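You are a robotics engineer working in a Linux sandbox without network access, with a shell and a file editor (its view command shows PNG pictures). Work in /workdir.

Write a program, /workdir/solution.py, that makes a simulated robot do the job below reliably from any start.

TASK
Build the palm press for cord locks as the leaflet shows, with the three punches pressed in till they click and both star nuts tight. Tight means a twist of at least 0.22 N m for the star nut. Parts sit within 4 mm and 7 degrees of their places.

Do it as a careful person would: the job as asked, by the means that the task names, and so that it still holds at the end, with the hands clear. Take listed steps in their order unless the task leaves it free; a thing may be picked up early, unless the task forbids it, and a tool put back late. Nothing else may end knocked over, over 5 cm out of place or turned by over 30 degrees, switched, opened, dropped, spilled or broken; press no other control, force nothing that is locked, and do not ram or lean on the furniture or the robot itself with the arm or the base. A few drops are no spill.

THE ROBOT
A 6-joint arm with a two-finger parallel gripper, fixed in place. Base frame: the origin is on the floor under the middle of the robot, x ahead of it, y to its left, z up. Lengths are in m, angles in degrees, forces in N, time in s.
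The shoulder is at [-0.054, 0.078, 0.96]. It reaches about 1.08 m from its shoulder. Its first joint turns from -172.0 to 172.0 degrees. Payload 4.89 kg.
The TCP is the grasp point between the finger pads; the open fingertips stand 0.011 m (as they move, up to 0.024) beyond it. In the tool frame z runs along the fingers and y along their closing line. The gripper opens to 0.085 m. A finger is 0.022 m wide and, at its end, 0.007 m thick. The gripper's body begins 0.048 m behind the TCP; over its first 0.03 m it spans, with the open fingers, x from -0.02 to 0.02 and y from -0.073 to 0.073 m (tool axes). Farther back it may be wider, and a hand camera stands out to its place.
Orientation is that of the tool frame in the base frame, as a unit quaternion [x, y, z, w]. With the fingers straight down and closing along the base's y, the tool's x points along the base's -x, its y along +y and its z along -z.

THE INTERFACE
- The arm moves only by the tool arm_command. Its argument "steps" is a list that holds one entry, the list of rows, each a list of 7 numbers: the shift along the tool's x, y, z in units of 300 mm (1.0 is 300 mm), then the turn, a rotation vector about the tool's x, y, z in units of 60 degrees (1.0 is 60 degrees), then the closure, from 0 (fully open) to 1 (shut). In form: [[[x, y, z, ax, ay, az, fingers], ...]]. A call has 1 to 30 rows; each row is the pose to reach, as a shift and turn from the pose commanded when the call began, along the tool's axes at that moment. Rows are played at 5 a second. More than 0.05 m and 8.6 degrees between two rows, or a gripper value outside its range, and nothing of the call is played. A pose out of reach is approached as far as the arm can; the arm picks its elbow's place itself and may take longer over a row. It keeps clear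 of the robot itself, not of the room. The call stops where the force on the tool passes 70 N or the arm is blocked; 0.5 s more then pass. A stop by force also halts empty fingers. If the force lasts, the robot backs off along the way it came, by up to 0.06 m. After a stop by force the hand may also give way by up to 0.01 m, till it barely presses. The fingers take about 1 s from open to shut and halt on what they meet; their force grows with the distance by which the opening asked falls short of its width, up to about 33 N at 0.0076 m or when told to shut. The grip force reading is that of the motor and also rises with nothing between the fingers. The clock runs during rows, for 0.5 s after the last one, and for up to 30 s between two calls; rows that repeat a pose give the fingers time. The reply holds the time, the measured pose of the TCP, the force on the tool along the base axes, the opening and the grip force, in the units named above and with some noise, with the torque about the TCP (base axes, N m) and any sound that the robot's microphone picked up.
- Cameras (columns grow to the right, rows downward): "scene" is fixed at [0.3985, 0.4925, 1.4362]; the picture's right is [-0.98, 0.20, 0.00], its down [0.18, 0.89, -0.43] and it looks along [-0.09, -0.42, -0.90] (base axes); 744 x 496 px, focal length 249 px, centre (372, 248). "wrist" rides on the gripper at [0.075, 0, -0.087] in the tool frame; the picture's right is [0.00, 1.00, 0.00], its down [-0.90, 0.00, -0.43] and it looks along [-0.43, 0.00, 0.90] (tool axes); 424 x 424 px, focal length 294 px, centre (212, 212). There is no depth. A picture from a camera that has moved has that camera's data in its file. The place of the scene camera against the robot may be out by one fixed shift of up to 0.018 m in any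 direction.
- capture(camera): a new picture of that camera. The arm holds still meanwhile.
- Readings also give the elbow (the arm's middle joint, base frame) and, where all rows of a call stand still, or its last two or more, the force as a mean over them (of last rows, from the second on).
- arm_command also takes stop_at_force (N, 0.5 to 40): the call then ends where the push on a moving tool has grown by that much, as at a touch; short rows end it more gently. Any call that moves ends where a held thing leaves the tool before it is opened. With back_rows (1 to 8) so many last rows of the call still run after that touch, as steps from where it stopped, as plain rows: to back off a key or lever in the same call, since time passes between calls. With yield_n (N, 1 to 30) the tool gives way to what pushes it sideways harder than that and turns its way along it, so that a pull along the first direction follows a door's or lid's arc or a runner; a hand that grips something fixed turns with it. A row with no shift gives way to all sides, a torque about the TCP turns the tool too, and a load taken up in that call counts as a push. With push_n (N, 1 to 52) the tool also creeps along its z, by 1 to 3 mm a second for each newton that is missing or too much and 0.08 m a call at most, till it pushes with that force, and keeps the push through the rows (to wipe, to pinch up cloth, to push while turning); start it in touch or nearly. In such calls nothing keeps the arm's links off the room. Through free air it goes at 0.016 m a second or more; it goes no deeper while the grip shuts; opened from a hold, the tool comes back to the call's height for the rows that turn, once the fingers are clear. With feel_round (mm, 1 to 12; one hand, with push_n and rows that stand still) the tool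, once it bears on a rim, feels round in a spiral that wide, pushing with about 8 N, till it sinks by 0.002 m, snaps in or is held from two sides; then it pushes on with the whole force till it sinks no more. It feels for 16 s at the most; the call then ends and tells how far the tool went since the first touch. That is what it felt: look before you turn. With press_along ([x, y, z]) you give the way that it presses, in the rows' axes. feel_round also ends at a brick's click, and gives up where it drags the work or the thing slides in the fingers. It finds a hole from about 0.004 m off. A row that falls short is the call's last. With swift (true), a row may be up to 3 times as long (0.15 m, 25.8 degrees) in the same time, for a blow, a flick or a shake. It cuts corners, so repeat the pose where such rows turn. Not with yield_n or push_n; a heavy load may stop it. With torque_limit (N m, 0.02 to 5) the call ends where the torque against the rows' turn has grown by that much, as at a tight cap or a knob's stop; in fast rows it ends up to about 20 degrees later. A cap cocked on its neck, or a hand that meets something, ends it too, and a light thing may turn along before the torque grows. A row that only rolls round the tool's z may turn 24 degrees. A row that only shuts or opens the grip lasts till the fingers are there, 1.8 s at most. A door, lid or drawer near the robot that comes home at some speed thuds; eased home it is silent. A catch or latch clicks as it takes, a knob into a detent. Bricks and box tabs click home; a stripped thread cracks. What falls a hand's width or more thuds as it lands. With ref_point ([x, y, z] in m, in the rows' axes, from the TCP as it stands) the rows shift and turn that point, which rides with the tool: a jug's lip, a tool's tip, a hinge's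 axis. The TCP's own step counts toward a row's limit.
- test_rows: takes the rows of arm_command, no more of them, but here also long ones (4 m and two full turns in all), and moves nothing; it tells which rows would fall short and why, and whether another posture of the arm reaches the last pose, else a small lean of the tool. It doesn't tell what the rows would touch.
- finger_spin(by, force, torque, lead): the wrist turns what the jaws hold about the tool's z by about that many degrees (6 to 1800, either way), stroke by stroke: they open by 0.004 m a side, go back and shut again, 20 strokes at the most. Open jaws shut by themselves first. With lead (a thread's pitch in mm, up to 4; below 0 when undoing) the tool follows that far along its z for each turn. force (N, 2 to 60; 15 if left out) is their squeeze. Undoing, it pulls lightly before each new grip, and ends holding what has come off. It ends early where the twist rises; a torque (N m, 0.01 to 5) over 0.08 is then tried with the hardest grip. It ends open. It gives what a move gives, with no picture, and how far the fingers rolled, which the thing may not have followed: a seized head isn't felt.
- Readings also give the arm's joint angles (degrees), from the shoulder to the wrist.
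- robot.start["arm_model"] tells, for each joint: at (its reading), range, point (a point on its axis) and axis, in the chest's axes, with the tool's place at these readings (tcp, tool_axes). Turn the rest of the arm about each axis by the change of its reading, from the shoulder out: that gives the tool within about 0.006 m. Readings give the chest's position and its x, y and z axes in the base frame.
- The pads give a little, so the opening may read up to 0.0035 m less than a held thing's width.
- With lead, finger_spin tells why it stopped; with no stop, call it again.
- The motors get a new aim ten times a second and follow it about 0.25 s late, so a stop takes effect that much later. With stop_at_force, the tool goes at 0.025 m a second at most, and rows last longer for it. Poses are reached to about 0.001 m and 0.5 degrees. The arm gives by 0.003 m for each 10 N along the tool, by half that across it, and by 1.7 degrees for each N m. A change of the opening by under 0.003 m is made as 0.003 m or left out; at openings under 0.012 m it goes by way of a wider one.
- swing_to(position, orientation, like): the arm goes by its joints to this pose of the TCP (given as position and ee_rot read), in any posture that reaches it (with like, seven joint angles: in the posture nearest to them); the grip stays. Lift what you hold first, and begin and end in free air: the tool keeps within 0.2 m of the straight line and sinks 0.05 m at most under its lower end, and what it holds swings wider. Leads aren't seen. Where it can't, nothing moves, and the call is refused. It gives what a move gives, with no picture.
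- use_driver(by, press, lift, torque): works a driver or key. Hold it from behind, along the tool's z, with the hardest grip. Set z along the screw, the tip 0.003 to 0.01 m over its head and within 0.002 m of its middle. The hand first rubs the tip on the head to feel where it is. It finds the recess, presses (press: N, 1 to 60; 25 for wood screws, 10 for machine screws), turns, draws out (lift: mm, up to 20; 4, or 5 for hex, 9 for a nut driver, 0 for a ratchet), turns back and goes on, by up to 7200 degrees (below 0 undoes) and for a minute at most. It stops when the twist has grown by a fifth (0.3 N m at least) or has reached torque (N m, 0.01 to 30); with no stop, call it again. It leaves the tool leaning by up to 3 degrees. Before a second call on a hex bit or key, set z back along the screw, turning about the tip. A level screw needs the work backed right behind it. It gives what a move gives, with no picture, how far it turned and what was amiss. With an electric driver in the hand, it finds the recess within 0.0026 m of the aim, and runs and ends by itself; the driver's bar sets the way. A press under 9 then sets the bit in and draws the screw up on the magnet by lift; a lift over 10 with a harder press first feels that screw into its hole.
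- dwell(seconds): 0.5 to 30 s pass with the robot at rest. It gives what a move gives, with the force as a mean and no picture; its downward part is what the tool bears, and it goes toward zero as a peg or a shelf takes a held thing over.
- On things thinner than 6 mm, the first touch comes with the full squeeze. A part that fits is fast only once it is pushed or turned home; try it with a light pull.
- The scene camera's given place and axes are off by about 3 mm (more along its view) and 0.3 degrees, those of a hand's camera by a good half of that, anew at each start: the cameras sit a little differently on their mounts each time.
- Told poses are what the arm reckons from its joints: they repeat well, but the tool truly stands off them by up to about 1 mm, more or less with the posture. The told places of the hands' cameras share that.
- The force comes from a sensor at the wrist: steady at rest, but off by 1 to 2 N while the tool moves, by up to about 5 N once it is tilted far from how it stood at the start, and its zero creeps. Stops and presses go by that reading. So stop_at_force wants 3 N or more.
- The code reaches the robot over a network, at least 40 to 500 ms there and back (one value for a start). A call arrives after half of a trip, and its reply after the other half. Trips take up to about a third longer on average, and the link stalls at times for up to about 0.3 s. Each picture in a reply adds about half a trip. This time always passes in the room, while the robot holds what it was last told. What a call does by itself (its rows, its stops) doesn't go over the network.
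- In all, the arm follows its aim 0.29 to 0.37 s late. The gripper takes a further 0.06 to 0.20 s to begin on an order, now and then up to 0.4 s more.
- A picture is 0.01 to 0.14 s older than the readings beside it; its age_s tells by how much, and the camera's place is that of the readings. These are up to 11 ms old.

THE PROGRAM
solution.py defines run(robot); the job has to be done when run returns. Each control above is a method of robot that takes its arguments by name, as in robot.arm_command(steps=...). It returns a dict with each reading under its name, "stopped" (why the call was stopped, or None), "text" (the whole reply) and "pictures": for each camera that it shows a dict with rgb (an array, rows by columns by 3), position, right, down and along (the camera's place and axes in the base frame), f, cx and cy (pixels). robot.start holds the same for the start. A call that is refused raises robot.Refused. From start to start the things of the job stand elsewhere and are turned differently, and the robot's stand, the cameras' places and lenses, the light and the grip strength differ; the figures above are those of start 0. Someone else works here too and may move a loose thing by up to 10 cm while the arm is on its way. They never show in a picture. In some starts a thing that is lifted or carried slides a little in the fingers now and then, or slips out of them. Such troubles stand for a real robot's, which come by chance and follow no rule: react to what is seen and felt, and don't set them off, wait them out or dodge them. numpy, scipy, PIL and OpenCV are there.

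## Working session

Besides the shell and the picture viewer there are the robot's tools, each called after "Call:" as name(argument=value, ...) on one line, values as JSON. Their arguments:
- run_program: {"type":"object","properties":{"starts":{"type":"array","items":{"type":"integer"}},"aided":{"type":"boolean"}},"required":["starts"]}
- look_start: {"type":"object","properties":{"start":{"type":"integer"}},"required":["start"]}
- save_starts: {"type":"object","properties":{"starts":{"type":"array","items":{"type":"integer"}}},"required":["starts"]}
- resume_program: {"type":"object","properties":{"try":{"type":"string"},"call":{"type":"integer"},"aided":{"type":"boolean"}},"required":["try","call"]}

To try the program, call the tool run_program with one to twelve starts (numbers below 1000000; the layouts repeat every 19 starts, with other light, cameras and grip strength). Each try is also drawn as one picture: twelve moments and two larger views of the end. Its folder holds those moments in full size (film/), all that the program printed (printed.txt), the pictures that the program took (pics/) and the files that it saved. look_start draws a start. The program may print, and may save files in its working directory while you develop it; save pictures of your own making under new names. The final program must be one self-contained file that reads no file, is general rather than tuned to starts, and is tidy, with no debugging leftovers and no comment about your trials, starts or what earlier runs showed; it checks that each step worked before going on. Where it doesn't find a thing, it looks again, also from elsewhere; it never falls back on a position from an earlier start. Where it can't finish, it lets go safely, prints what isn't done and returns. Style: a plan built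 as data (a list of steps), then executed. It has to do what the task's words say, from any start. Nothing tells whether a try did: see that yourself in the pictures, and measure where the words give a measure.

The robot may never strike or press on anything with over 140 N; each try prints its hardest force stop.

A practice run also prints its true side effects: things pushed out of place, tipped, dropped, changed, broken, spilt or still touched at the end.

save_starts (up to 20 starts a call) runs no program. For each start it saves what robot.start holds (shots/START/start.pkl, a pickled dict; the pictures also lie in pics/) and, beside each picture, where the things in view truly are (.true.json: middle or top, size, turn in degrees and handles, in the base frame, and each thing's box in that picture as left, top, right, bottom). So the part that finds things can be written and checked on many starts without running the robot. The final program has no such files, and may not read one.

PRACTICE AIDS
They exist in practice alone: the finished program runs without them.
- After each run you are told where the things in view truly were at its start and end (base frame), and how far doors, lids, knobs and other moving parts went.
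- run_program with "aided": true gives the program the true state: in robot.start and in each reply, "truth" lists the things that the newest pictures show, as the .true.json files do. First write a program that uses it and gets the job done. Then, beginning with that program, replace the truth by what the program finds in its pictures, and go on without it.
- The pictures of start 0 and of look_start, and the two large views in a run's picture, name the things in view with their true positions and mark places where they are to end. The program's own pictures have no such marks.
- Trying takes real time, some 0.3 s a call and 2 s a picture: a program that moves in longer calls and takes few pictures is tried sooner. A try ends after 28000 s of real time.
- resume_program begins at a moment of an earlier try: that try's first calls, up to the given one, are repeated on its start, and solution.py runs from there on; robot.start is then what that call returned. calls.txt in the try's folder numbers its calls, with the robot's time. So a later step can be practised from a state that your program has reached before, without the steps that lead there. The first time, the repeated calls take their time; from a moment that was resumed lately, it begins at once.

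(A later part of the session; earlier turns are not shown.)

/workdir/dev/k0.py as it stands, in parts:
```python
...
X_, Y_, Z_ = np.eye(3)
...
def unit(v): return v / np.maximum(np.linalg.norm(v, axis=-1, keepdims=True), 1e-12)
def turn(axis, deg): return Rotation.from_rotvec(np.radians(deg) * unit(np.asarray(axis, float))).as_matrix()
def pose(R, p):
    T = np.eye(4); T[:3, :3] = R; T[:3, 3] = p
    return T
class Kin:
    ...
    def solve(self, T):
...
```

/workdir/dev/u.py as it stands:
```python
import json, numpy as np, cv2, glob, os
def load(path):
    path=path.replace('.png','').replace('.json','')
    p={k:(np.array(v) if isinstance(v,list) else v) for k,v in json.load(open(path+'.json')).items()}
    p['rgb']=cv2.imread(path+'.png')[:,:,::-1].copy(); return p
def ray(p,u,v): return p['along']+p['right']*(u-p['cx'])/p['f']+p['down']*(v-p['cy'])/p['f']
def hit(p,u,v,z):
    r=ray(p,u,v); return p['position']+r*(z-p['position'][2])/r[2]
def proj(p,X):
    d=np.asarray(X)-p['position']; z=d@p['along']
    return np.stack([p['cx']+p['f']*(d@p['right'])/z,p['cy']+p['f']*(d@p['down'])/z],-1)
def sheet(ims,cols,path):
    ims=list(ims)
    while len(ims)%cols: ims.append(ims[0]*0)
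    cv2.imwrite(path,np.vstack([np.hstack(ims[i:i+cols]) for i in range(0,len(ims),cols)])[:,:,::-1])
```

Call:
run_program(starts=[30,31,32,33,34,35,36,37], aided=true)

```text
start 30: the program ran to its end; ended at 64 s after 34 calls; force stops 0; side effects: none; picture: runs/009_start30/film.png
truly, at the start (base frame, m): red ram bar middle [0.435, 0.353, 0.753], turned 103.0 degrees; blue bridge middle [0.709, 0.553, 0.755], turned 57.0 degrees; nest cup middle [0.454, 0.123, 0.76], turned -21.0 degrees; nest cup middle [0.511, 0.439, 0.76], turned 159.0 degrees; nest cup middle [0.795, 0.389, 0.751], turned 104.0 degrees; stop collar middle [0.47, 0.506, 0.754], turned 77.0 degrees; die spring middle [0.557, 0.646, 0.767], turned -16.0 degrees; guide bush middle [0.54, 0.006, 0.759], turned -54.0 degrees; stop collar middle [0.601, 0.493, 0.754], turned 145.0 degrees; die spring middle [0.558, 0.548, 0.767], turned -49.0 degrees; guide bush middle [0.53, 0.083, 0.759], turned 28.0 degrees; push rod middle [0.652, -0.124, 0.754], turned 119.0 degrees; punch middle [0.771, 0.212, 0.749], turned 90.0 degrees; punch middle [0.768, 0.121, 0.749], turned -155.0 degrees; punch middle [0.704, 0.073, 0.758], turned 54.0 degrees; star nut middle [0.518, 0.138, 0.757], turned 170.0 degrees
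truly, at the end (base frame, m): red ram bar middle [0.435, 0.353, 0.753], turned 103.0 degrees; blue bridge middle [0.709, 0.553, 0.755], turned 57.0 degrees; nest cup middle [0.454, 0.123, 0.76], turned -21.0 degrees; nest cup middle [0.511, 0.439, 0.76], turned 159.0 degrees; nest cup middle [0.795, 0.389, 0.751], turned 104.0 degrees; stop collar middle [0.47, 0.506, 0.754], turned 77.0 degrees; die spring middle [0.557, 0.646, 0.767], turned -16.0 degrees; guide bush middle [0.54, 0.006, 0.759], turned -54.0 degrees; stop collar middle [0.601, 0.493, 0.754], turned 145.0 degrees; die spring middle [0.558, 0.548, 0.767], turned -49.0 degrees; guide bush middle [0.53, 0.083, 0.759], turned 28.0 degrees; push rod middle [0.652, -0.124, 0.754], turned 119.0 degrees; punch middle [0.771, 0.212, 0.749], turned 90.0 degrees; punch middle [0.768, 0.121, 0.749], turned -155.0 degrees; punch middle [0.704, 0.073, 0.758], turned 54.0 degrees; star nut middle [0.518, 0.138, 0.757], turned 170.0 degrees
board [0.57651772 0.29871205 0.749     ] [2.71488500e-01 6.97559999e-01 2.22044605e-16]
17 16 ['blue bridge', 'die spring', 'guide bush', 'nest cup', 'punch', 'push rod', 'red ram bar', 'star nut', 'stop collar']

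start 31: the program ran to its end; ended at 63 s after 34 calls; force stops 0; side effects: none; picture: runs/009_start31/film.png
truly, at the start (base frame, m): red ram bar middle [0.58, 0.25, 0.755], turned -90.0 degrees; blue bridge middle [0.78, 0.25, 0.755], turned -90.0 degrees; nest cup middle [0.58, 0.574, 0.76], turned 178.0 degrees; nest cup middle [0.548, 0.381, 0.76], turned 5.0 degrees; nest cup middle [0.865, 0.401, 0.751], turned 53.0 degrees; stop collar middle [0.702, 0.535, 0.754], turned -153.0 degrees; die spring middle [0.702, 0.453, 0.767], turned -10.0 degrees; guide bush middle [0.498, 0.023, 0.75], turned 15.0 degrees; stop collar middle [0.662, 0.588, 0.754], turned 123.0 degrees; die spring middle [0.638, 0.488, 0.767], turned 80.0 degrees; guide bush middle [0.649, -0.019, 0.759], turned -40.0 degrees; push rod middle [0.645, -0.143, 0.754], turned -16.0 degrees; punch middle [0.858, 0.271, 0.749], turned 122.0 degrees; punch middle [0.82, 0.019, 0.754], turned -10.0 degrees; punch middle [0.849, 0.132, 0.749], turned 76.0 degrees; star nut middle [0.598, 0.118, 0.757], turned -11.0 degrees
truly, at the end (base frame, m): red ram bar middle [0.58, 0.25, 0.755], turned -90.0 degrees; blue bridge middle [0.78, 0.25, 0.755], turned -90.0 degrees; nest cup middle [0.58, 0.574, 0.76], turned 178.0 degrees; nest cup middle [0.548, 0.381, 0.76], turned 5.0 degrees; nest cup middle [0.865, 0.401, 0.751], turned 53.0 degrees; stop collar middle [0.702, 0.535, 0.754], turned -153.0 degrees; die spring middle [0.702, 0.453, 0.767], turned -10.0 degrees; guide bush middle [0.498, 0.023, 0.75], turned 15.0 degrees; stop collar middle [0.662, 0.588, 0.754], turned 123.0 degrees; die spring middle [0.638, 0.488, 0.767], turned 80.0 degrees; guide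 bush middle [0.649, -0.019, 0.759], turned -40.0 degrees; push rod middle [0.645, -0.143, 0.754], turned -16.0 degrees; punch middle [0.858, 0.271, 0.749], turned 122.0 degrees; punch middle [0.82, 0.019, 0.754], turned -10.0 degrees; punch middle [0.849, 0.132, 0.749], turned 76.0 degrees; star nut middle [0.598, 0.118, 0.757], turned -11.0 degrees
board [0.67172835 0.24800556 0.749     ] [2.71620146e-01 7.02826765e-01 2.22044605e-16]
17 16 ['blue bridge', 'die spring', 'guide bush', 'nest cup', 'punch', 'push rod', 'red ram bar', 'star nut', 'stop collar']

start 32: the program ran to its end; ended at 52 s after 34 calls; force stops 0; side effects: none; picture: runs/009_start32/film.png
truly, at the start (base frame, m): red ram bar middle [0.63, 0.3, 0.755], turned -90.0 degrees; blue bridge middle [0.83, 0.3, 0.755], turned -90.0 degrees; nest cup middle [0.695, 0.511, 0.76], turned -10.0 degrees; nest cup middle [0.583, 0.476, 0.756], turned -91.0 degrees; nest cup middle [0.842, 0.532, 0.76], turned -54.0 degrees; stop collar middle [0.62, 0.557, 0.754], turned -2.0 degrees; die spring middle [0.668, 0.672, 0.752], turned -179.0 degrees; guide bush middle [0.686, 0.128, 0.759], turned 11.0 degrees; stop collar middle [0.734, 0.653, 0.753], turned -147.0 degrees; die spring middle [0.736, 0.565, 0.767], turned 89.0 degrees; guide bush middle [0.605, 0.168, 0.759], turned 56.0 degrees; push rod middle [0.8, -0.02, 0.792], turned -90.0 degrees; punch middle [0.887, 0.327, 0.749], turned 177.0 degrees; punch middle [0.898, 0.133, 0.749], turned 144.0 degrees; punch middle [0.913, 0.09, 0.749], turned -156.0 degrees; star nut middle [0.721, -0.047, 0.757], turned 36.0 degrees
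truly, at the end (base frame, m): red ram bar middle [0.63, 0.3, 0.755], turned -90.0 degrees; blue bridge middle [0.83, 0.3, 0.755], turned -90.0 degrees; nest cup middle [0.695, 0.511, 0.76], turned -10.0 degrees; nest cup middle [0.583, 0.476, 0.756], turned -91.0 degrees; nest cup middle [0.842, 0.532, 0.76], turned -54.0 degrees; stop collar middle [0.62, 0.557, 0.754], turned -2.0 degrees; die spring middle [0.668, 0.672, 0.752], turned -179.0 degrees; guide bush middle [0.686, 0.128, 0.759], turned 11.0 degrees; stop collar middle [0.734, 0.653, 0.753], turned -147.0 degrees; die spring middle [0.736, 0.565, 0.767], turned 89.0 degrees; guide bush middle [0.605, 0.168, 0.759], turned 56.0 degrees; push rod middle [0.8, -0.02, 0.792], turned -90.0 degrees; punch middle [0.887, 0.327, 0.749], turned 177.0 degrees; punch middle [0.913, 0.09, 0.749], turned -156.0 degrees; star nut middle [0.721, -0.047, 0.757], turned 36.0 degrees; star nut middle [0.611, 0.015, 0.757], turned 179.0 degrees
board [0.72744835 0.54330377 0.749     ] [2.74497185e-01 2.34340808e-01 2.22044605e-16]
17 16 ['blue bridge', 'die spring', 'guide bush', 'nest cup', 'punch', 'push rod', 'red ram bar', 'star nut', 'stop collar']

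start 33: the program ran to its end; ended at 54 s after 34 calls; force stops 0; side effects: none; picture: runs/009_start33/film.png
truly, at the start (base frame, m): red ram bar middle [0.63, 0.3, 0.755], turned -90.0 degrees; blue bridge middle [0.864, 0.457, 0.755], turned -87.0 degrees; nest cup middle [0.762, 0.515, 0.76], turned 70.0 degrees; nest cup middle [0.753, 0.462, 0.76], turned -27.0 degrees; nest cup middle [0.877, 0.201, 0.755], turned -24.0 degrees; stop collar middle [0.694, 0.559, 0.754], turned -114.0 degrees; die spring middle [0.562, 0.605, 0.752], turned -88.0 degrees; guide bush middle [0.729, 0.11, 0.759], turned 81.0 degrees; stop collar middle [0.689, 0.611, 0.754], turned 114.0 degrees; die spring middle [0.741, 0.613, 0.767], turned 26.0 degrees; guide bush middle [0.571, -0.041, 0.753], turned 94.0 degrees; push rod middle [0.694, 0.006, 0.792], turned 107.0 degrees; punch middle [0.933, 0.342, 0.749], turned 75.0 degrees; punch middle [0.882, 0.13, 0.749], turned -139.0 degrees; punch middle [0.847, 0.034, 0.758], turned -60.0 degrees; star nut middle [0.624, 0.07, 0.757], turned -116.0 degrees
truly, at the end (base frame, m): red ram bar middle [0.63, 0.3, 0.755], turned -90.0 degrees; blue bridge middle [0.864, 0.457, 0.755], turned -87.0 degrees; nest cup middle [0.762, 0.515, 0.76], turned 70.0 degrees; nest cup middle [0.753, 0.462, 0.76], turned -27.0 degrees; nest cup middle [0.877, 0.201, 0.755], turned -24.0 degrees; stop collar middle [0.694, 0.559, 0.754], turned -114.0 degrees; die spring middle [0.562, 0.605, 0.752], turned -88.0 degrees; guide bush middle [0.729, 0.11, 0.759], turned 81.0 degrees; stop collar middle [0.689, 0.611, 0.754], turned 114.0 degrees; die spring middle [0.741, 0.613, 0.767], turned 26.0 degrees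; guide bush middle [0.571, -0.041, 0.753], turned 94.0 degrees; push rod middle [0.694, 0.006, 0.792], turned 107.0 degrees; punch middle [0.933, 0.342, 0.749], turned 75.0 degrees; punch middle [0.847, 0.034, 0.758], turned -60.0 degrees; star nut middle [0.624, 0.07, 0.757], turned -116.0 degrees; star nut middle [0.756, 0.013, 0.757], turned -88.0 degrees
board [0.72634166 0.30149071 0.749     ] [2.74152292e-01 7.00697687e-01 2.22044605e-16]
17 16 ['blue bridge', 'die spring', 'guide bush', 'nest cup', 'punch', 'push rod', 'red ram bar', 'star nut', 'stop collar']

start 34: the program ran to its end; ended at 61 s after 34 calls; force stops 0; side effects: none; picture: runs/009_start34/film.png
truly, at the start (base frame, m): red ram bar middle [0.448, 0.329, 0.755], turned 91.0 degrees; blue bridge middle [0.756, 0.146, 0.752], turned -14.0 degrees; nest cup middle [0.548, 0.532, 0.76], turned 145.0 degrees; nest cup middle [0.46, 0.462, 0.76], turned 51.0 degrees; nest cup middle [0.7, 0.447, 0.76], turned 65.0 degrees; stop collar middle [0.48, 0.522, 0.754], turned 154.0 degrees; die spring middle [0.6, 0.431, 0.767], turned -120.0 degrees; guide bush middle [0.42, 0.083, 0.753], turned -90.0 degrees; stop collar middle [0.544, 0.475, 0.754], turned -72.0 degrees; die spring middle [0.521, 0.583, 0.767], turned 141.0 degrees; guide bush middle [0.531, 0.014, 0.759], turned -102.0 degrees; push rod middle [0.604, -0.053, 0.792], turned 93.0 degrees; punch middle [0.685, 0.055, 0.758], turned -38.0 degrees; punch middle [0.755, -0.03, 0.749], turned 110.0 degrees; punch middle [0.694, -0.009, 0.758], turned 139.0 degrees; star nut middle [0.503, 0.395, 0.757], turned 160.0 degrees
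truly, at the end (base frame, m): red ram bar middle [0.448, 0.329, 0.755], turned 91.0 degrees; blue bridge middle [0.756, 0.146, 0.752], turned -14.0 degrees; nest cup middle [0.548, 0.532, 0.76], turned 145.0 degrees; nest cup middle [0.46, 0.462, 0.76], turned 51.0 degrees; nest cup middle [0.7, 0.447, 0.76], turned 65.0 degrees; stop collar middle [0.48, 0.522, 0.754], turned 154.0 degrees; die spring middle [0.6, 0.431, 0.767], turned -120.0 degrees; guide bush middle [0.42, 0.083, 0.753], turned -90.0 degrees; stop collar middle [0.544, 0.475, 0.754], turned -72.0 degrees; die spring middle [0.521, 0.583, 0.767], turned 141.0 degrees; guide bush middle [0.531, 0.014, 0.759], turned -102.0 degrees; punch middle [0.685, 0.055, 0.758], turned -38.0 degrees; punch middle [0.755, -0.03, 0.749], turned 110.0 degrees; punch middle [0.694, -0.009, 0.758], turned 139.0 degrees; star nut middle [0.503, 0.395, 0.757], turned 160.0 degrees; star nut middle [0.461, -0.049, 0.757], turned 28.0 degrees
board [0.57478109 0.24871089 0.749     ] [2.71743852e-01 7.02635012e-01 2.22044605e-16]
17 16 ['blue bridge', 'die spring', 'guide bush', 'nest cup', 'punch', 'push rod', 'red ram bar', 'star nut', 'stop collar']

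start 35: the program ran to its end; ended at 53 s after 34 calls; force stops 0; side effects: none; picture: runs/009_start35/film.png
truly, at the start (base frame, m): red ram bar middle [0.63, 0.2, 0.755], turned -90.0 degrees; blue bridge middle [0.83, 0.2, 0.755], turned -90.0 degrees; nest cup middle [0.733, 0.579, 0.754], turned -179.0 degrees; nest cup middle [0.734, 0.411, 0.76], turned 171.0 degrees; nest cup middle [0.831, 0.486, 0.76], turned 114.0 degrees; stop collar middle [0.723, 0.455, 0.754], turned 85.0 degrees; die spring middle [0.629, 0.409, 0.767], turned 66.0 degrees; guide bush middle [0.761, -0.01, 0.759], turned -179.0 degrees; stop collar middle [0.685, 0.545, 0.754], turned 116.0 degrees; die spring middle [0.79, 0.569, 0.752], turned -176.0 degrees; guide bush middle [0.623, -0.061, 0.759], turned 179.0 degrees; push rod middle [0.756, -0.108, 0.792], turned -142.0 degrees; punch middle [0.848, 0.327, 0.758], turned -41.0 degrees; punch middle [0.888, 0.199, 0.749], turned 13.0 degrees; punch middle [0.896, 0.01, 0.749], turned 87.0 degrees; star nut middle [0.752, 0.059, 0.757], turned -49.0 degrees
truly, at the end (base frame, m): red ram bar middle [0.63, 0.2, 0.755], turned -90.0 degrees; blue bridge middle [0.83, 0.2, 0.755], turned -90.0 degrees; nest cup middle [0.733, 0.579, 0.754], turned -179.0 degrees; nest cup middle [0.734, 0.411, 0.76], turned 171.0 degrees; nest cup middle [0.831, 0.486, 0.76], turned 114.0 degrees; stop collar middle [0.723, 0.455, 0.754], turned 85.0 degrees; die spring middle [0.629, 0.409, 0.767], turned 66.0 degrees; guide bush middle [0.761, -0.01, 0.759], turned -179.0 degrees; stop collar middle [0.685, 0.545, 0.754], turned 116.0 degrees; die spring middle [0.79, 0.569, 0.752], turned -176.0 degrees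; guide bush middle [0.623, -0.061, 0.759], turned 179.0 degrees; push rod middle [0.756, -0.108, 0.792], turned -142.0 degrees; punch middle [0.848, 0.327, 0.758], turned -41.0 degrees; punch middle [0.888, 0.199, 0.749], turned 13.0 degrees; punch middle [0.896, 0.01, 0.749], turned 87.0 degrees; star nut middle [0.752, 0.059, 0.757], turned -49.0 degrees
board [0.72725949 0.20127317 0.749     ] [2.73079419e-01 7.04262956e-01 2.22044605e-16]
17 16 ['blue bridge', 'die spring', 'guide bush', 'nest cup', 'punch', 'push rod', 'red ram bar', 'star nut', 'stop collar']

start 36: the program ran to its end; ended at 63 s after 34 calls; force stops 0; side effects: none; picture: runs/009_start36/film.png
truly, at the start (base frame, m): red ram bar middle [0.53, 0.3, 0.755], turned -90.0 degrees; blue bridge middle [0.788, 0.351, 0.753], turned 158.0 degrees; nest cup middle [0.554, 0.44, 0.76], turned 115.0 degrees; nest cup middle [0.628, 0.545, 0.76], turned -84.0 degrees; nest cup middle [0.832, 0.466, 0.751], turned 56.0 degrees; stop collar middle [0.569, 0.542, 0.754], turned -136.0 degrees; die spring middle [0.629, 0.602, 0.767], turned -110.0 degrees; guide bush middle [0.594, -0.034, 0.759], turned -65.0 degrees; stop collar middle [0.496, 0.66, 0.751], turned 150.0 degrees; die spring middle [0.739, 0.636, 0.767], turned -144.0 degrees; guide bush middle [0.455, 0.148, 0.75], turned 13.0 degrees; push rod middle [0.654, 0.012, 0.792], turned -168.0 degrees; punch middle [0.772, 0.259, 0.753], turned -11.0 degrees; punch middle [0.746, 0.085, 0.758], turned 64.0 degrees; punch middle [0.75, 0.005, 0.758], turned 21.0 degrees; star nut middle [0.532, -0.021, 0.757], turned -56.0 degrees
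truly, at the end (base frame, m): red ram bar middle [0.53, 0.3, 0.755], turned -90.0 degrees; blue bridge middle [0.788, 0.351, 0.753], turned 158.0 degrees; nest cup middle [0.554, 0.44, 0.76], turned 115.0 degrees; nest cup middle [0.628, 0.545, 0.76], turned -84.0 degrees; nest cup middle [0.832, 0.466, 0.751], turned 56.0 degrees; stop collar middle [0.569, 0.542, 0.754], turned -136.0 degrees; die spring middle [0.629, 0.602, 0.767], turned -110.0 degrees; guide bush middle [0.594, -0.034, 0.759], turned -65.0 degrees; stop collar middle [0.496, 0.66, 0.751], turned 150.0 degrees; die spring middle [0.739, 0.636, 0.767], turned -144.0 degrees; guide bush middle [0.455, 0.148, 0.75], turned 13.0 degrees; push rod middle [0.654, 0.012, 0.792], turned -168.0 degrees; punch middle [0.772, 0.259, 0.753], turned -11.0 degrees; punch middle [0.746, 0.085, 0.758], turned 64.0 degrees; punch middle [0.75, 0.005, 0.758], turned 21.0 degrees; star nut middle [0.532, -0.021, 0.757], turned -56.0 degrees
board [0.62797479 0.29880768 0.749     ] [2.71841381e-01 6.99478746e-01 2.22044605e-16]
17 16 ['blue bridge', 'die spring', 'guide bush', 'nest cup', 'punch', 'push rod', 'red ram bar', 'star nut', 'stop collar']

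start 37: the program ran to its end; ended at 48 s after 34 calls; force stops 0; side effects: none; picture: runs/009_start37/film.png
truly, at the start (base frame, m): red ram bar middle [0.652, 0.299, 0.755], turned 89.0 degrees; blue bridge middle [0.873, 0.298, 0.753], turned 83.0 degrees; nest cup middle [0.631, 0.481, 0.76], turned 52.0 degrees; nest cup middle [0.693, 0.527, 0.76], turned 152.0 degrees; nest cup middle [0.809, 0.298, 0.76], turned -5.0 degrees; stop collar middle [0.841, 0.597, 0.754], turned -138.0 degrees; die spring middle [0.605, 0.434, 0.767], turned 95.0 degrees; guide bush middle [0.719, -0.093, 0.759], turned 20.0 degrees; stop collar middle [0.715, 0.48, 0.754], turned -95.0 degrees; die spring middle [0.642, 0.564, 0.767], turned 81.0 degrees; guide bush middle [0.637, -0.083, 0.759], turned -6.0 degrees; push rod middle [0.643, 0.014, 0.792], turned -18.0 degrees; punch middle [0.921, 0.164, 0.749], turned 109.0 degrees; punch middle [0.91, 0.087, 0.749], turned -134.0 degrees; punch middle [0.847, 0.104, 0.758], turned 89.0 degrees; star nut middle [0.705, -0.011, 0.757], turned -33.0 degrees
truly, at the end (base frame, m): red ram bar middle [0.652, 0.299, 0.755], turned 89.0 degrees; blue bridge middle [0.873, 0.298, 0.753], turned 83.0 degrees; nest cup middle [0.631, 0.481, 0.76], turned 52.0 degrees; nest cup middle [0.693, 0.527, 0.76], turned 152.0 degrees; nest cup middle [0.809, 0.298, 0.76], turned -5.0 degrees; stop collar middle [0.841, 0.597, 0.754], turned -138.0 degrees; die spring middle [0.605, 0.434, 0.767], turned 95.0 degrees; guide bush middle [0.719, -0.093, 0.759], turned 20.0 degrees; stop collar middle [0.715, 0.48, 0.754], turned -95.0 degrees; die spring middle [0.642, 0.564, 0.767], turned 81.0 degrees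; guide bush middle [0.637, -0.083, 0.759], turned -6.0 degrees; push rod middle [0.643, 0.014, 0.792], turned -18.0 degrees; punch middle [0.921, 0.164, 0.749], turned 109.0 degrees; punch middle [0.91, 0.087, 0.749], turned -134.0 degrees; punch middle [0.847, 0.104, 0.758], turned 89.0 degrees; star nut middle [0.705, -0.011, 0.757], turned -33.0 degrees
board [0.72989653 0.25128416 0.749     ] [2.74769946e-01 7.07441345e-01 2.22044605e-16]
17 16 ['blue bridge', 'die spring', 'guide bush', 'nest cup', 'punch', 'push rod', 'red ram bar', 'star nut', 'stop collar']
```

```bash
cd /workdir; cp solution.py dev/collect1.py
python3 - <<'E'
import sys; sys.path.insert(0,'dev')
from u import *
ims=[]
for s in range(19,38):
    d=sorted(glob.glob(f'runs/00[7-9]_start{s}'))[-1]
    f=sorted(glob.glob(d+'/pics/*wrist.png')); f=[x for x in f if '/000_' not in x]
    ims.append(cv2.resize(load(f[[2,3,6,7][s%4]])['rgb'],(320,320),interpolation=cv2.INTER_AREA))
ims.append(cv2.resize(load(f[0])['rgb'],(320,320),interpolation=cv2.INTER_AREA))
sheet(ims,5,'view/a.png')
E
```

```text
(no output)
```

View /workdir/view/a.png

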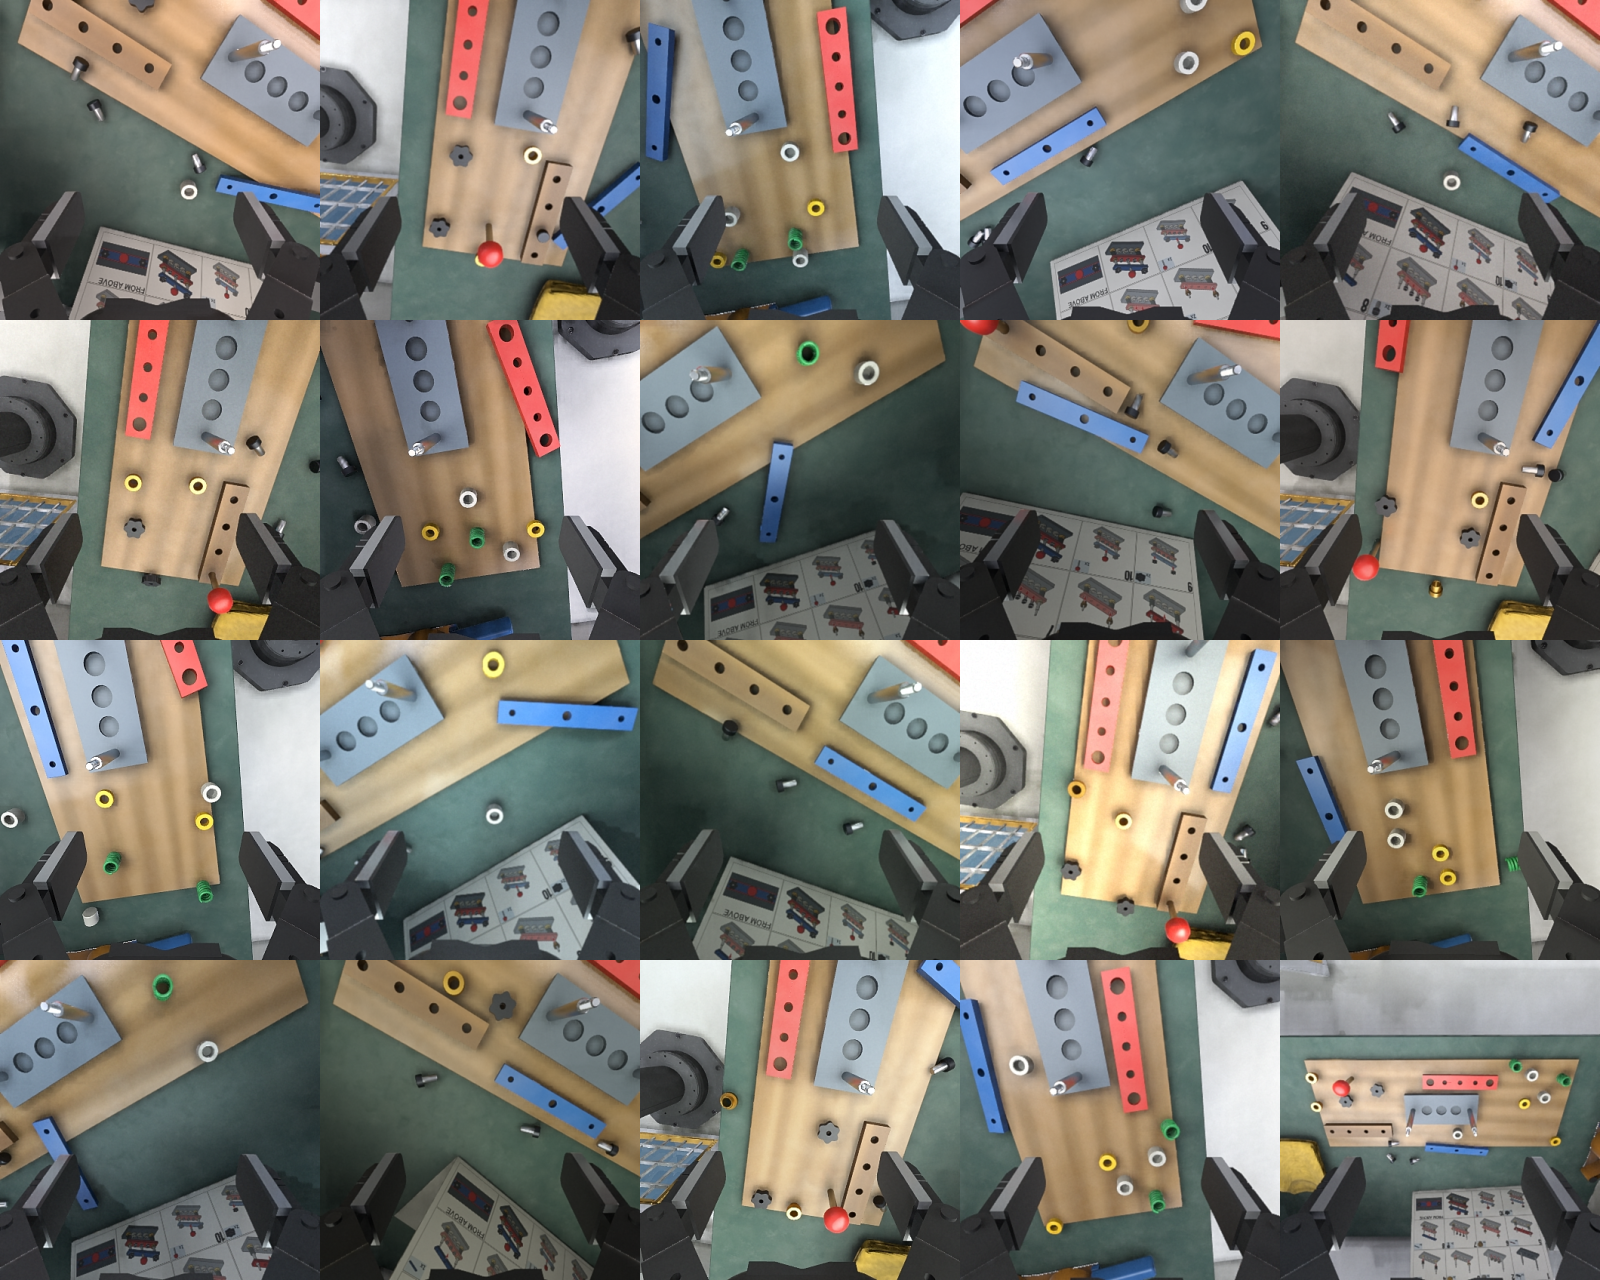

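```bash
cd /workdir; cat > dev/measure.py <<'E'
"""offline: measure dimensions by multi-view edge fitting"""
import sys; sys.path.insert(0,'dev')
from u import *; from k0 import *
MM=.001
def circle(r,z,cx=0,cy=0,n=None):
    n=n or 40; a=(np.arange(n)+.5)*2*np.pi/n
    return np.c_[cx+r*np.cos(a),cy+r*np.sin(a),np.full(n,z)],np.c_[-np.sin(a),np.cos(a),0*a]
def seg(a,b,n):
    a,b=np.array(a,float),np.array(b,float); t=(np.arange(n)[:,None]+.5)/n
    return a+(b-a)*t,np.tile(unit(b-a),(n,1))
class S:
    def __init__(s,cyl=(),holes=(),box=None,star=None):
        s.cyl,s.holes,s.box,s.star=cyl,holes,box,star
    def sdf(s,P):
        x,y,z=P[...,0],P[...,1],P[...,2]; d=np.full(x.shape,1e3)
        def c(cx,r0,z0,r1,z1): return np.maximum(np.hypot(x-cx,y)-(r0+(r1-r0)*np.clip((z-z0)/(z1-z0),0,1)),np.maximum(z0-z,z-z1))
        for k in s.cyl: d=np.minimum(d,c(*k))
        if s.box: a,b,z0,z1=s.box; d=np.minimum(d,np.maximum(np.maximum(abs(x)-a,abs(y)-b),np.maximum(z0-z,z-z1)))
        if s.star: r,a,z0,z1=s.star; d=np.minimum(d,np.maximum(np.hypot(x,y)-r-a*np.cos(6*np.arctan2(y,x)),np.maximum(z0-z,z-z1)))
        for cx,r,z0,z1 in s.holes: d=np.maximum(d,-c(cx,r,z0-(z0<=s.lo+1e-6)*5,r,z1+5))
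        return d
    @property
    def lo(s): return min([k[2] for k in s.cyl]+([s.box[2]] if s.box else [])+([s.star[2]] if s.star else []))
    def edges(s,eye):
        E=[]
        for cx,r0,z0,r1,z1 in s.cyl:
            if not getattr(s,'smooth',0): E+=[circle(r0,z0,cx),circle(r1,z1,cx)]
            e=eye-[cx,0,0]; rho=np.hypot(e[0],e[1]); k=(r0+(r1-r0)*(e[2]-z0)/(z1-z0))/rho
            for sg in(1,-1):
                a=np.arctan2(e[1],e[0])+sg*np.arccos(np.clip(k,-1,1)); u=np.array([np.cos(a),np.sin(a),0])
                p,t=seg(u*r0+[cx,0,z0],u*r1+[cx,0,z1],10); E.append((p if abs(k)<.95 else p*0+[cx,0,(z0+z1)/2],t))
        for cx,r,z0,z1 in s.holes: E+=[circle(r,z0,cx),circle(r,z1,cx)]
        if s.box:
            a,b,z0,z1=s.box
            for z in(z0,z1):
                for sg in(1,-1): E+=[seg([-a,sg*b,z],[a,sg*b,z],40),seg([sg*a,-b,z],[sg*a,b,z],16)]
        if s.star:
            r,a,z0,z1=s.star; t=np.arange(72)*np.pi/36; rr=r+a*np.cos(6*t)
            for z in(z0,z1):
                p=np.c_[rr*np.cos(t),rr*np.sin(t),0*t+z]; E.append((p,unit(np.roll(p,-1,0)-np.roll(p,1,0))))
        return np.vstack([e[0] for e in E]),np.vstack([e[1] for e in E])
    def visible(s,P,eye):
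        return s.sdf(P[:,None]+unit(eye-P)[:,None]*np.r_[0,np.geomspace(.7,150,40)][:,None]).min(1)>-.25
DIM=dict(
 cup=(dict(R=14,H=22,r=8,f=8),lambda R,H,r,f:S([(0,R,-H/2,R,H/2)],[(0,r,H/2-f,H/2)])),
 collar=(dict(R=14,H=11,r=7),lambda R,H,r:S([(0,R,-H/2,R,H/2)],[(0,r,-H/2,H/2)])),
 spring=(dict(R=12,H=34,r=8),lambda R,H,r:S([(0,R,-H/2,R,H/2)],[(0,r,-H/2,H/2)])),
 bush=(dict(R=13.5,H=20,r=6.7,b=10,t=9),lambda R,H,r,b,t:S([(0,R,H/2-t,R,H/2),(0,b,-H/2,b,H/2-t)],[(0,r,-H/2,H/2)])),
 punch=(dict(R=10,H=32,r=6,t=10,e=4.5),lambda R,H,r,t,e:S([(0,R,H/2-t,R,H/2),(0,r,-H/2+6,r,H/2-t),(0,e,-H/2,r,-H/2+6)])),
 nut=(dict(R=15.7,a=1.8,H=16,t=10,h=10,r=4),lambda R,a,H,t,h,r:S([(0,h,-H/2,h,H/2-t)],[(0,r,-H/2,H/2)],star=(R,a,H/2-t,H/2))),
 ram=(dict(L=98,W=19,H=12,p=75,q=40,R=10.5,r=6),lambda L,W,H,p,q,R,r:S([],[(x,k,-H/2,H/2) for x,k in((-p,R),(p,R),(-q,r),(0,r),(q,r))],box=(L,W,-H/2,H/2))),
 bridge=(dict(L=98,W=15,H=12,p=75,R=6,r=4.5),lambda L,W,H,p,R,r:S([],[(x,k,-H/2,H/2) for x,k in((-p,r),(p,r),(0,R))],box=(L,W,-H/2,H/2))),
 rack=(dict(L=100,W=20,H=15,p=75,q=25,r=6),lambda L,W,H,p,q,r:S([],[(x,r,0,H) for x in(-p,-q,q,p)],box=(L,W,0,H))),
 base=(dict(L=100,W=45,H=16,p=75,q=40,R=15,d=5,r=6,s=116,t=142,u=4),lambda L,W,H,p,q,R,d,r,s,t,u:S([c for x in(-p,p) for c in((x,r,H,r,s),(x,u,s,u,t))],[(x,R,H-d,H) for x in(-q,0,q)],box=(L,W,0,H))),
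)
def cam(p,dc):
    R=np.array([p['right'],p['down'],p['along']]).T
    return R@Rotation.from_rotvec(dc[3:]).as_matrix(),p['position']*1000+R@dc[:3]
def pr(p,dc,P):
    R,c=cam(p,dc); q=(P-c)@R; return q[:,:2]/q[:,2:]*p['f']+[p['cx']-.5,p['cy']-.5]
def mv(T,x): return pose(T[:3,:3]@Rotation.from_rotvec(x[3:]).as_matrix(),T[:3,3]+x[:3])
def ap(T,P): return P@T[:3,:3].T+T[:3,3]
def match(p,dc,sh,T,reach):
    eye=ap(np.linalg.inv(T),cam(p,dc)[1]); P,t=sh.edges(eye); vis=sh.visible(P,eye)
    uv=pr(p,dc,ap(T,P)); d=pr(p,dc,ap(T,P+t*.2))-uv; n=unit(d)[:,::-1]*[1,-1]
    vis&=(uv>4).all(1)&(uv<420).all(1)&(uv[:,1]<405)&~((uv[:,1]>250)&(abs(uv[:,0]-212)>90))
    if vis.sum()<10: return None
    idx=np.nonzero(vis)[0]; s=np.arange(-reach-1,reach+1.01,.25); q=(uv[idx,None]+n[idx,None]*s[:,None]).astype(np.float32)
    if 'im' not in p: p['im']=cv2.GaussianBlur(p['rgb'].astype(np.float32),(0,0),.6)
    pf=cv2.remap(p['im'],q[...,0],q[...,1],cv2.INTER_CUBIC); g=np.linalg.norm(pf[:,4:]-pf[:,:-4],axis=2); s=s[2:-2]
    pk=(g[:,1:-1]>=g[:,:-2])&(g[:,1:-1]>g[:,2:]); sc=pk*np.minimum(g[:,1:-1],40)*np.exp(-(s[1:-1]/reach)**2*1.5); k=sc.argmax(1)+1; i=np.arange(len(k))
    a,b,c=g[i,k-1],g[i,k],g[i,k+1]; off=s[k]+.125*(a-c)/np.minimum(a-2*b+c,-1e-6); w=np.clip((b-5)/25,0,1)*(sc.max(1)>0)
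    return dict(idx=idx,n=n[idx],m=uv[idx]+n[idx]*np.clip(off,-reach,reach)[:,None],w=w,eye=eye,uv=uv[idx])
def fit(objs,pics,dc,free_cam=False,free_dim=False,dims=None,reaches=(6,4,3,2,1.5,1.5,1.2,1.2)):
    """objs: list of [kind,T]; dims shared by kind"""
    dims=dims or {k:dict(DIM[k][0]) for k in DIM}
    for it,reach in enumerate(reaches):
        names=[(k,n) for k in sorted({o[0] for o in objs}) for n in dims[k]] if free_dim and it>1 else []
        N=6*len(objs)+6+len(names); H=np.eye(N)*1e-3; b=np.zeros(N); res=[]
        for i,(k,T) in enumerate(objs):
            sh=DIM[k][1](**dims[k]); H[6*i+3:6*i+6,6*i+3:6*i+6]+=np.eye(3)*30
            alt=[(j,DIM[k][1](**{**dims[k],n:dims[k][n]+.01})) for j,(kk,n) in enumerate(names) if kk==k]
            for p in pics:
                if (T[:3,3]-p['position']*1000)@p['along']<30: continue
                m=match(p,dc,sh,T,reach)
                if m is None: continue
                P=sh.edges(m['eye'])[0][m['idx']]
                f=lambda T,dc,P:((pr(p,dc,ap(T,P))-m['m'])*m['n']).sum(1)
                r=f(T,dc,P); cols=list(range(6*i,6*i+6)); J=[(f(mv(T,e*1e-4),dc,P)-r)/1e-4 for e in np.eye(6)]
                if free_cam: cols+=list(range(6*len(objs),6*len(objs)+6)); J+=[(f(T,dc+e*1e-4,P)-r)/1e-4 for e in np.eye(6)]
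                for j,s2 in alt: cols.append(6*len(objs)+6+j); J.append((f(T,dc,s2.edges(m['eye'])[0][m['idx']])-r)/.01)
                J=np.array(J).T; w=m['w']/(1+(r/(reach*.4))**2); H[np.ix_(cols,cols)]+=J.T@(J*w[:,None]); b[cols]-=J.T@(w*r); res.append((k,r[m['w']>.5]))
        for j in range(len(names)): H[6*len(objs)+6+j,6*len(objs)+6+j]+=2
        x=np.linalg.solve(H,b)
        for i,o in enumerate(objs): o[1]=mv(o[1],x[6*i:6*i+6])
        dc=dc+x[6*len(objs):6*len(objs)+6]
        for j,(k,n) in enumerate(names): dims[k][n]+=x[6*len(objs)+6+j]
    return dc,dims,{k:round(float(np.median(abs(np.concatenate([r for kk,r in res if kk==k])))),2) for k in {r[0] for r in res}}
def dataset(s):
    d=sorted(glob.glob(f'runs/00[7-9]_start{s}'))[-1]; log=pickle.load(open(d+'/log.pkl','rb'))
    f=[x for x in sorted(glob.glob(d+'/pics/*wrist.png')) if '/000_' not in x]
    pics=[load(x) for x in f]; truth={}
    for l,p in zip(log,pics):
        p['reading']=l['reading']
        for t in l['truth']: truth[(t['name'],tuple(t['centre']))]=t
    return pics,list(truth.values())
NAME={'nest cup':'cup','stop collar':'collar','die spring':'spring','guide bush':'bush','punch':'punch','star nut':'nut','red ram bar':'ram','blue bridge':'bridge','push rod':'rod'}
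BASE={0:(680,300),1:(780,300),2:(630,300),3:(730,200),4:(630,250),5:(680,250),6:(680,300),7:(730,200),8:(680,300),9:(630,250),10:(630,250),11:(580,300),12:(680,250),13:(730,300),14:(730,300),15:(580,250),16:(730,200),17:(630,300),18:(730,250)}
def draw(p,dc,objs,dims,X,h=40,s=320):
    u,v=pr(p,dc,np.array([X]))[0]; k=s/(2*h); M=np.array([[1/k,0,u-h],[0,1/k,v-h]])
    im=cv2.warpAffine(p['rgb'],M,(s,s),flags=cv2.INTER_CUBIC|cv2.WARP_INVERSE_MAP)
    for kd,T in objs:
        if (T[:3,3]-p['position']*1000)@p['along']<30: continue
        m=match(p,dc,DIM[kd][1](**dims[kd]),T,1.5)
        if m:
            for a in (m['uv']-[u-h,v-h])*k: cv2.circle(im,(int(a[0]*4),int(a[1]*4)),4,(255,0,255),-1,16,2)
    return im
if __name__=='__main__':
  for s in map(int,sys.argv[1:]):
    pics,truth=dataset(s); objs=[['base',pose(turn(Z_,90),[*BASE[s%19],749])]]
    for t in truth:
        k=NAME.get(t['name'])
        if k in DIM and t['tilt']==0: objs.append([k,pose(turn(Z_,t['yaw']),np.array(t['centre'])*1000)])
        if k=='punch' and t['tilt']>70: 
            best=None
            for az in range(0,360,30):
                o=[['punch',pose(turn(Z_,az)@turn(Y_,78),np.array(t['centre'])*1000)]]
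                fit(o,pics[-9:],np.zeros(6),reaches=(4,3,2)); sc=sum((m['w']*(abs(((m['uv']-m['m'])*m['n']).sum(1))<.7)).sum() for m in [match(p,np.zeros(6),DIM['punch'][1](**DIM['punch'][0]),o[0][1],1.5) for p in pics[-9:] if (o[0][1][:3,3]-p['position']*1000)@p['along']>30] if m)
                if best is None or sc>best[0]: best=(sc,o[0])
            objs.append(best[1])
    dc,dims,res=fit(objs,pics[1:],np.zeros(6),True,True,reaches=(5,4,3,2,2,1.5,1.5,1.2,1.2,1.2))
    print(s,'cam',dc[:3].round(2),np.degrees(dc[3:]).round(2),res); print('  base',objs[0][1][:3,3].round(2),objs[0][1][:3,2].round(4),objs[0][1][:3,0].round(4))
    for k in sorted({o[0] for o in objs}): print('  ',k,' '.join(f'{n}={v:.1f}' for n,v in dims[k].items()))
    pickle.dump((objs,dc,dims),open(f'dev/fit{s}.pkl','wb'))
E
(python3 dev/measure.py 22 31 > /tmp/a.txt & python3 dev/measure.py 33 29 > /tmp/b.txt; wait); cat /tmp/a.txt /tmp/b.txt
```

```text
22 cam [-1.91  0.52 -0.64] [ 0.1  -0.08 -0.1 ] {'collar': 0.17, 'cup': 0.17, 'bridge': 0.14, 'bush': 0.21, 'spring': 0.36, 'base': 0.19, 'punch': 0.37, 'ram': 0.14}
  base [729.86 200.12 752.77] [-0.0014 -0.0077  1.    ] [-4.0e-04  1.0e+00  7.7e-03]
   base L=99.9 W=45.0 H=15.1 p=76.2 q=40.0 R=14.3 d=7.4 r=5.4 s=113.4 t=140.0 u=3.6
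   bridge L=97.9 W=14.9 H=11.2 p=78.0 R=6.5 r=4.5
   bush R=13.3 H=18.5 r=7.5 b=9.6 t=10.1
   collar R=14.4 H=9.8 r=7.4
   cup R=13.9 H=20.4 r=8.2 f=0.1
   punch R=10.0 H=31.6 r=4.8 t=9.7 e=4.4
   ram L=98.0 W=18.9 H=11.3 p=78.0 q=40.0 R=10.2 r=6.2
   spring R=12.2 H=31.4 r=8.9
31 cam [-0.86  1.6   2.52] [-0.14  0.09 -0.13] {'collar': 0.25, 'nut': 0.15, 'cup': 0.16, 'bridge': 0.17, 'bush': 0.24, 'spring': 0.38, 'base': 0.2, 'punch': 0.3, 'ram': 0.14}
  base [679.18 249.99 752.24] [9.3e-03 2.0e-04 1.0e+00] [-8.e-04  1.e+00 -2.e-04]
   base L=100.2 W=45.0 H=15.1 p=76.3 q=40.0 R=14.3 d=7.4 r=5.3 s=113.6 t=139.4 u=4.2
   bridge L=98.0 W=14.9 H=11.0 p=77.9 R=6.4 r=4.3
   bush R=13.4 H=20.4 r=7.2 b=8.4 t=9.2
   collar R=14.4 H=7.9 r=7.2
   cup R=14.2 H=20.2 r=8.0 f=0.2
   nut R=16.5 a=1.7 H=16.6 t=10.7 h=10.8 r=3.7
   punch R=10.0 H=31.3 r=4.4 t=9.4 e=3.0
   ram L=98.2 W=19.2 H=10.7 p=78.0 q=40.0 R=10.0 r=6.0
   spring R=11.9 H=31.1 r=8.9
33 cam [-0.96  0.63 -1.47] [-0.07 -0.03 -0.18] {'collar': 0.15, 'nut': 0.13, 'base': 0.18, 'bush': 0.21, 'punch': 0.29, 'spring': 0.35, 'cup': 0.16, 'bridge': 0.15, 'ram': 0.15}
  base [730.67 300.71 752.4 ] [-0.0038 -0.0077  1.    ] [-7.0e-04  1.0e+00  7.7e-03]
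   base L=100.1 W=45.0 H=15.0 p=76.7 q=40.0 R=14.3 d=0.1 r=5.9 s=113.9 t=140.1 u=3.6
   bridge L=97.9 W=15.0 H=11.4 p=78.0 R=6.6 r=4.5
   bush R=13.2 H=19.0 r=7.5 b=9.6 t=10.2
   collar R=14.4 H=9.9 r=7.4
   cup R=14.0 H=20.3 r=8.1 f=0.1
   nut R=16.5 a=1.8 H=15.0 t=10.7 h=10.0 r=4.0
   punch R=9.9 H=31.9 r=5.3 t=10.0 e=4.0
   ram L=98.1 W=19.0 H=11.0 p=78.1 q=40.0 R=10.2 r=6.2
   spring R=12.2 H=31.2 r=9.2
29 cam [-1.    0.59 -0.6 ] [-0.05 -0.24  0.06] {'collar': 0.15, 'nut': 0.16, 'base': 0.19, 'bush': 0.22, 'punch': 0.25, 'spring': 0.34, 'cup': 0.19, 'bridge': 0.14, 'ram': 0.15}
  base [630.43 250.13 752.29] [-9.0e-04 -1.2e-03  1.0e+00] [0.001  1.     0.0012]
   base L=99.9 W=45.0 H=15.3 p=76.1 q=40.0 R=14.4 d=7.6 r=5.4 s=114.8 t=140.2 u=4.2
   bridge L=97.8 W=14.7 H=11.8 p=78.0 R=6.7 r=4.7
   bush R=13.2 H=19.3 r=7.6 b=9.3 t=10.9
   collar R=14.3 H=9.8 r=7.6
   cup R=13.9 H=20.2 r=8.3 f=0.6
   nut R=16.5 a=1.9 H=15.0 t=10.9 h=11.2 r=4.1
   punch R=10.2 H=31.4 r=5.5 t=9.5 e=4.7
   ram L=97.9 W=19.0 H=11.6 p=77.9 q=39.9 R=10.3 r=6.3
   spring R=12.0 H=32.4 r=9.1
```

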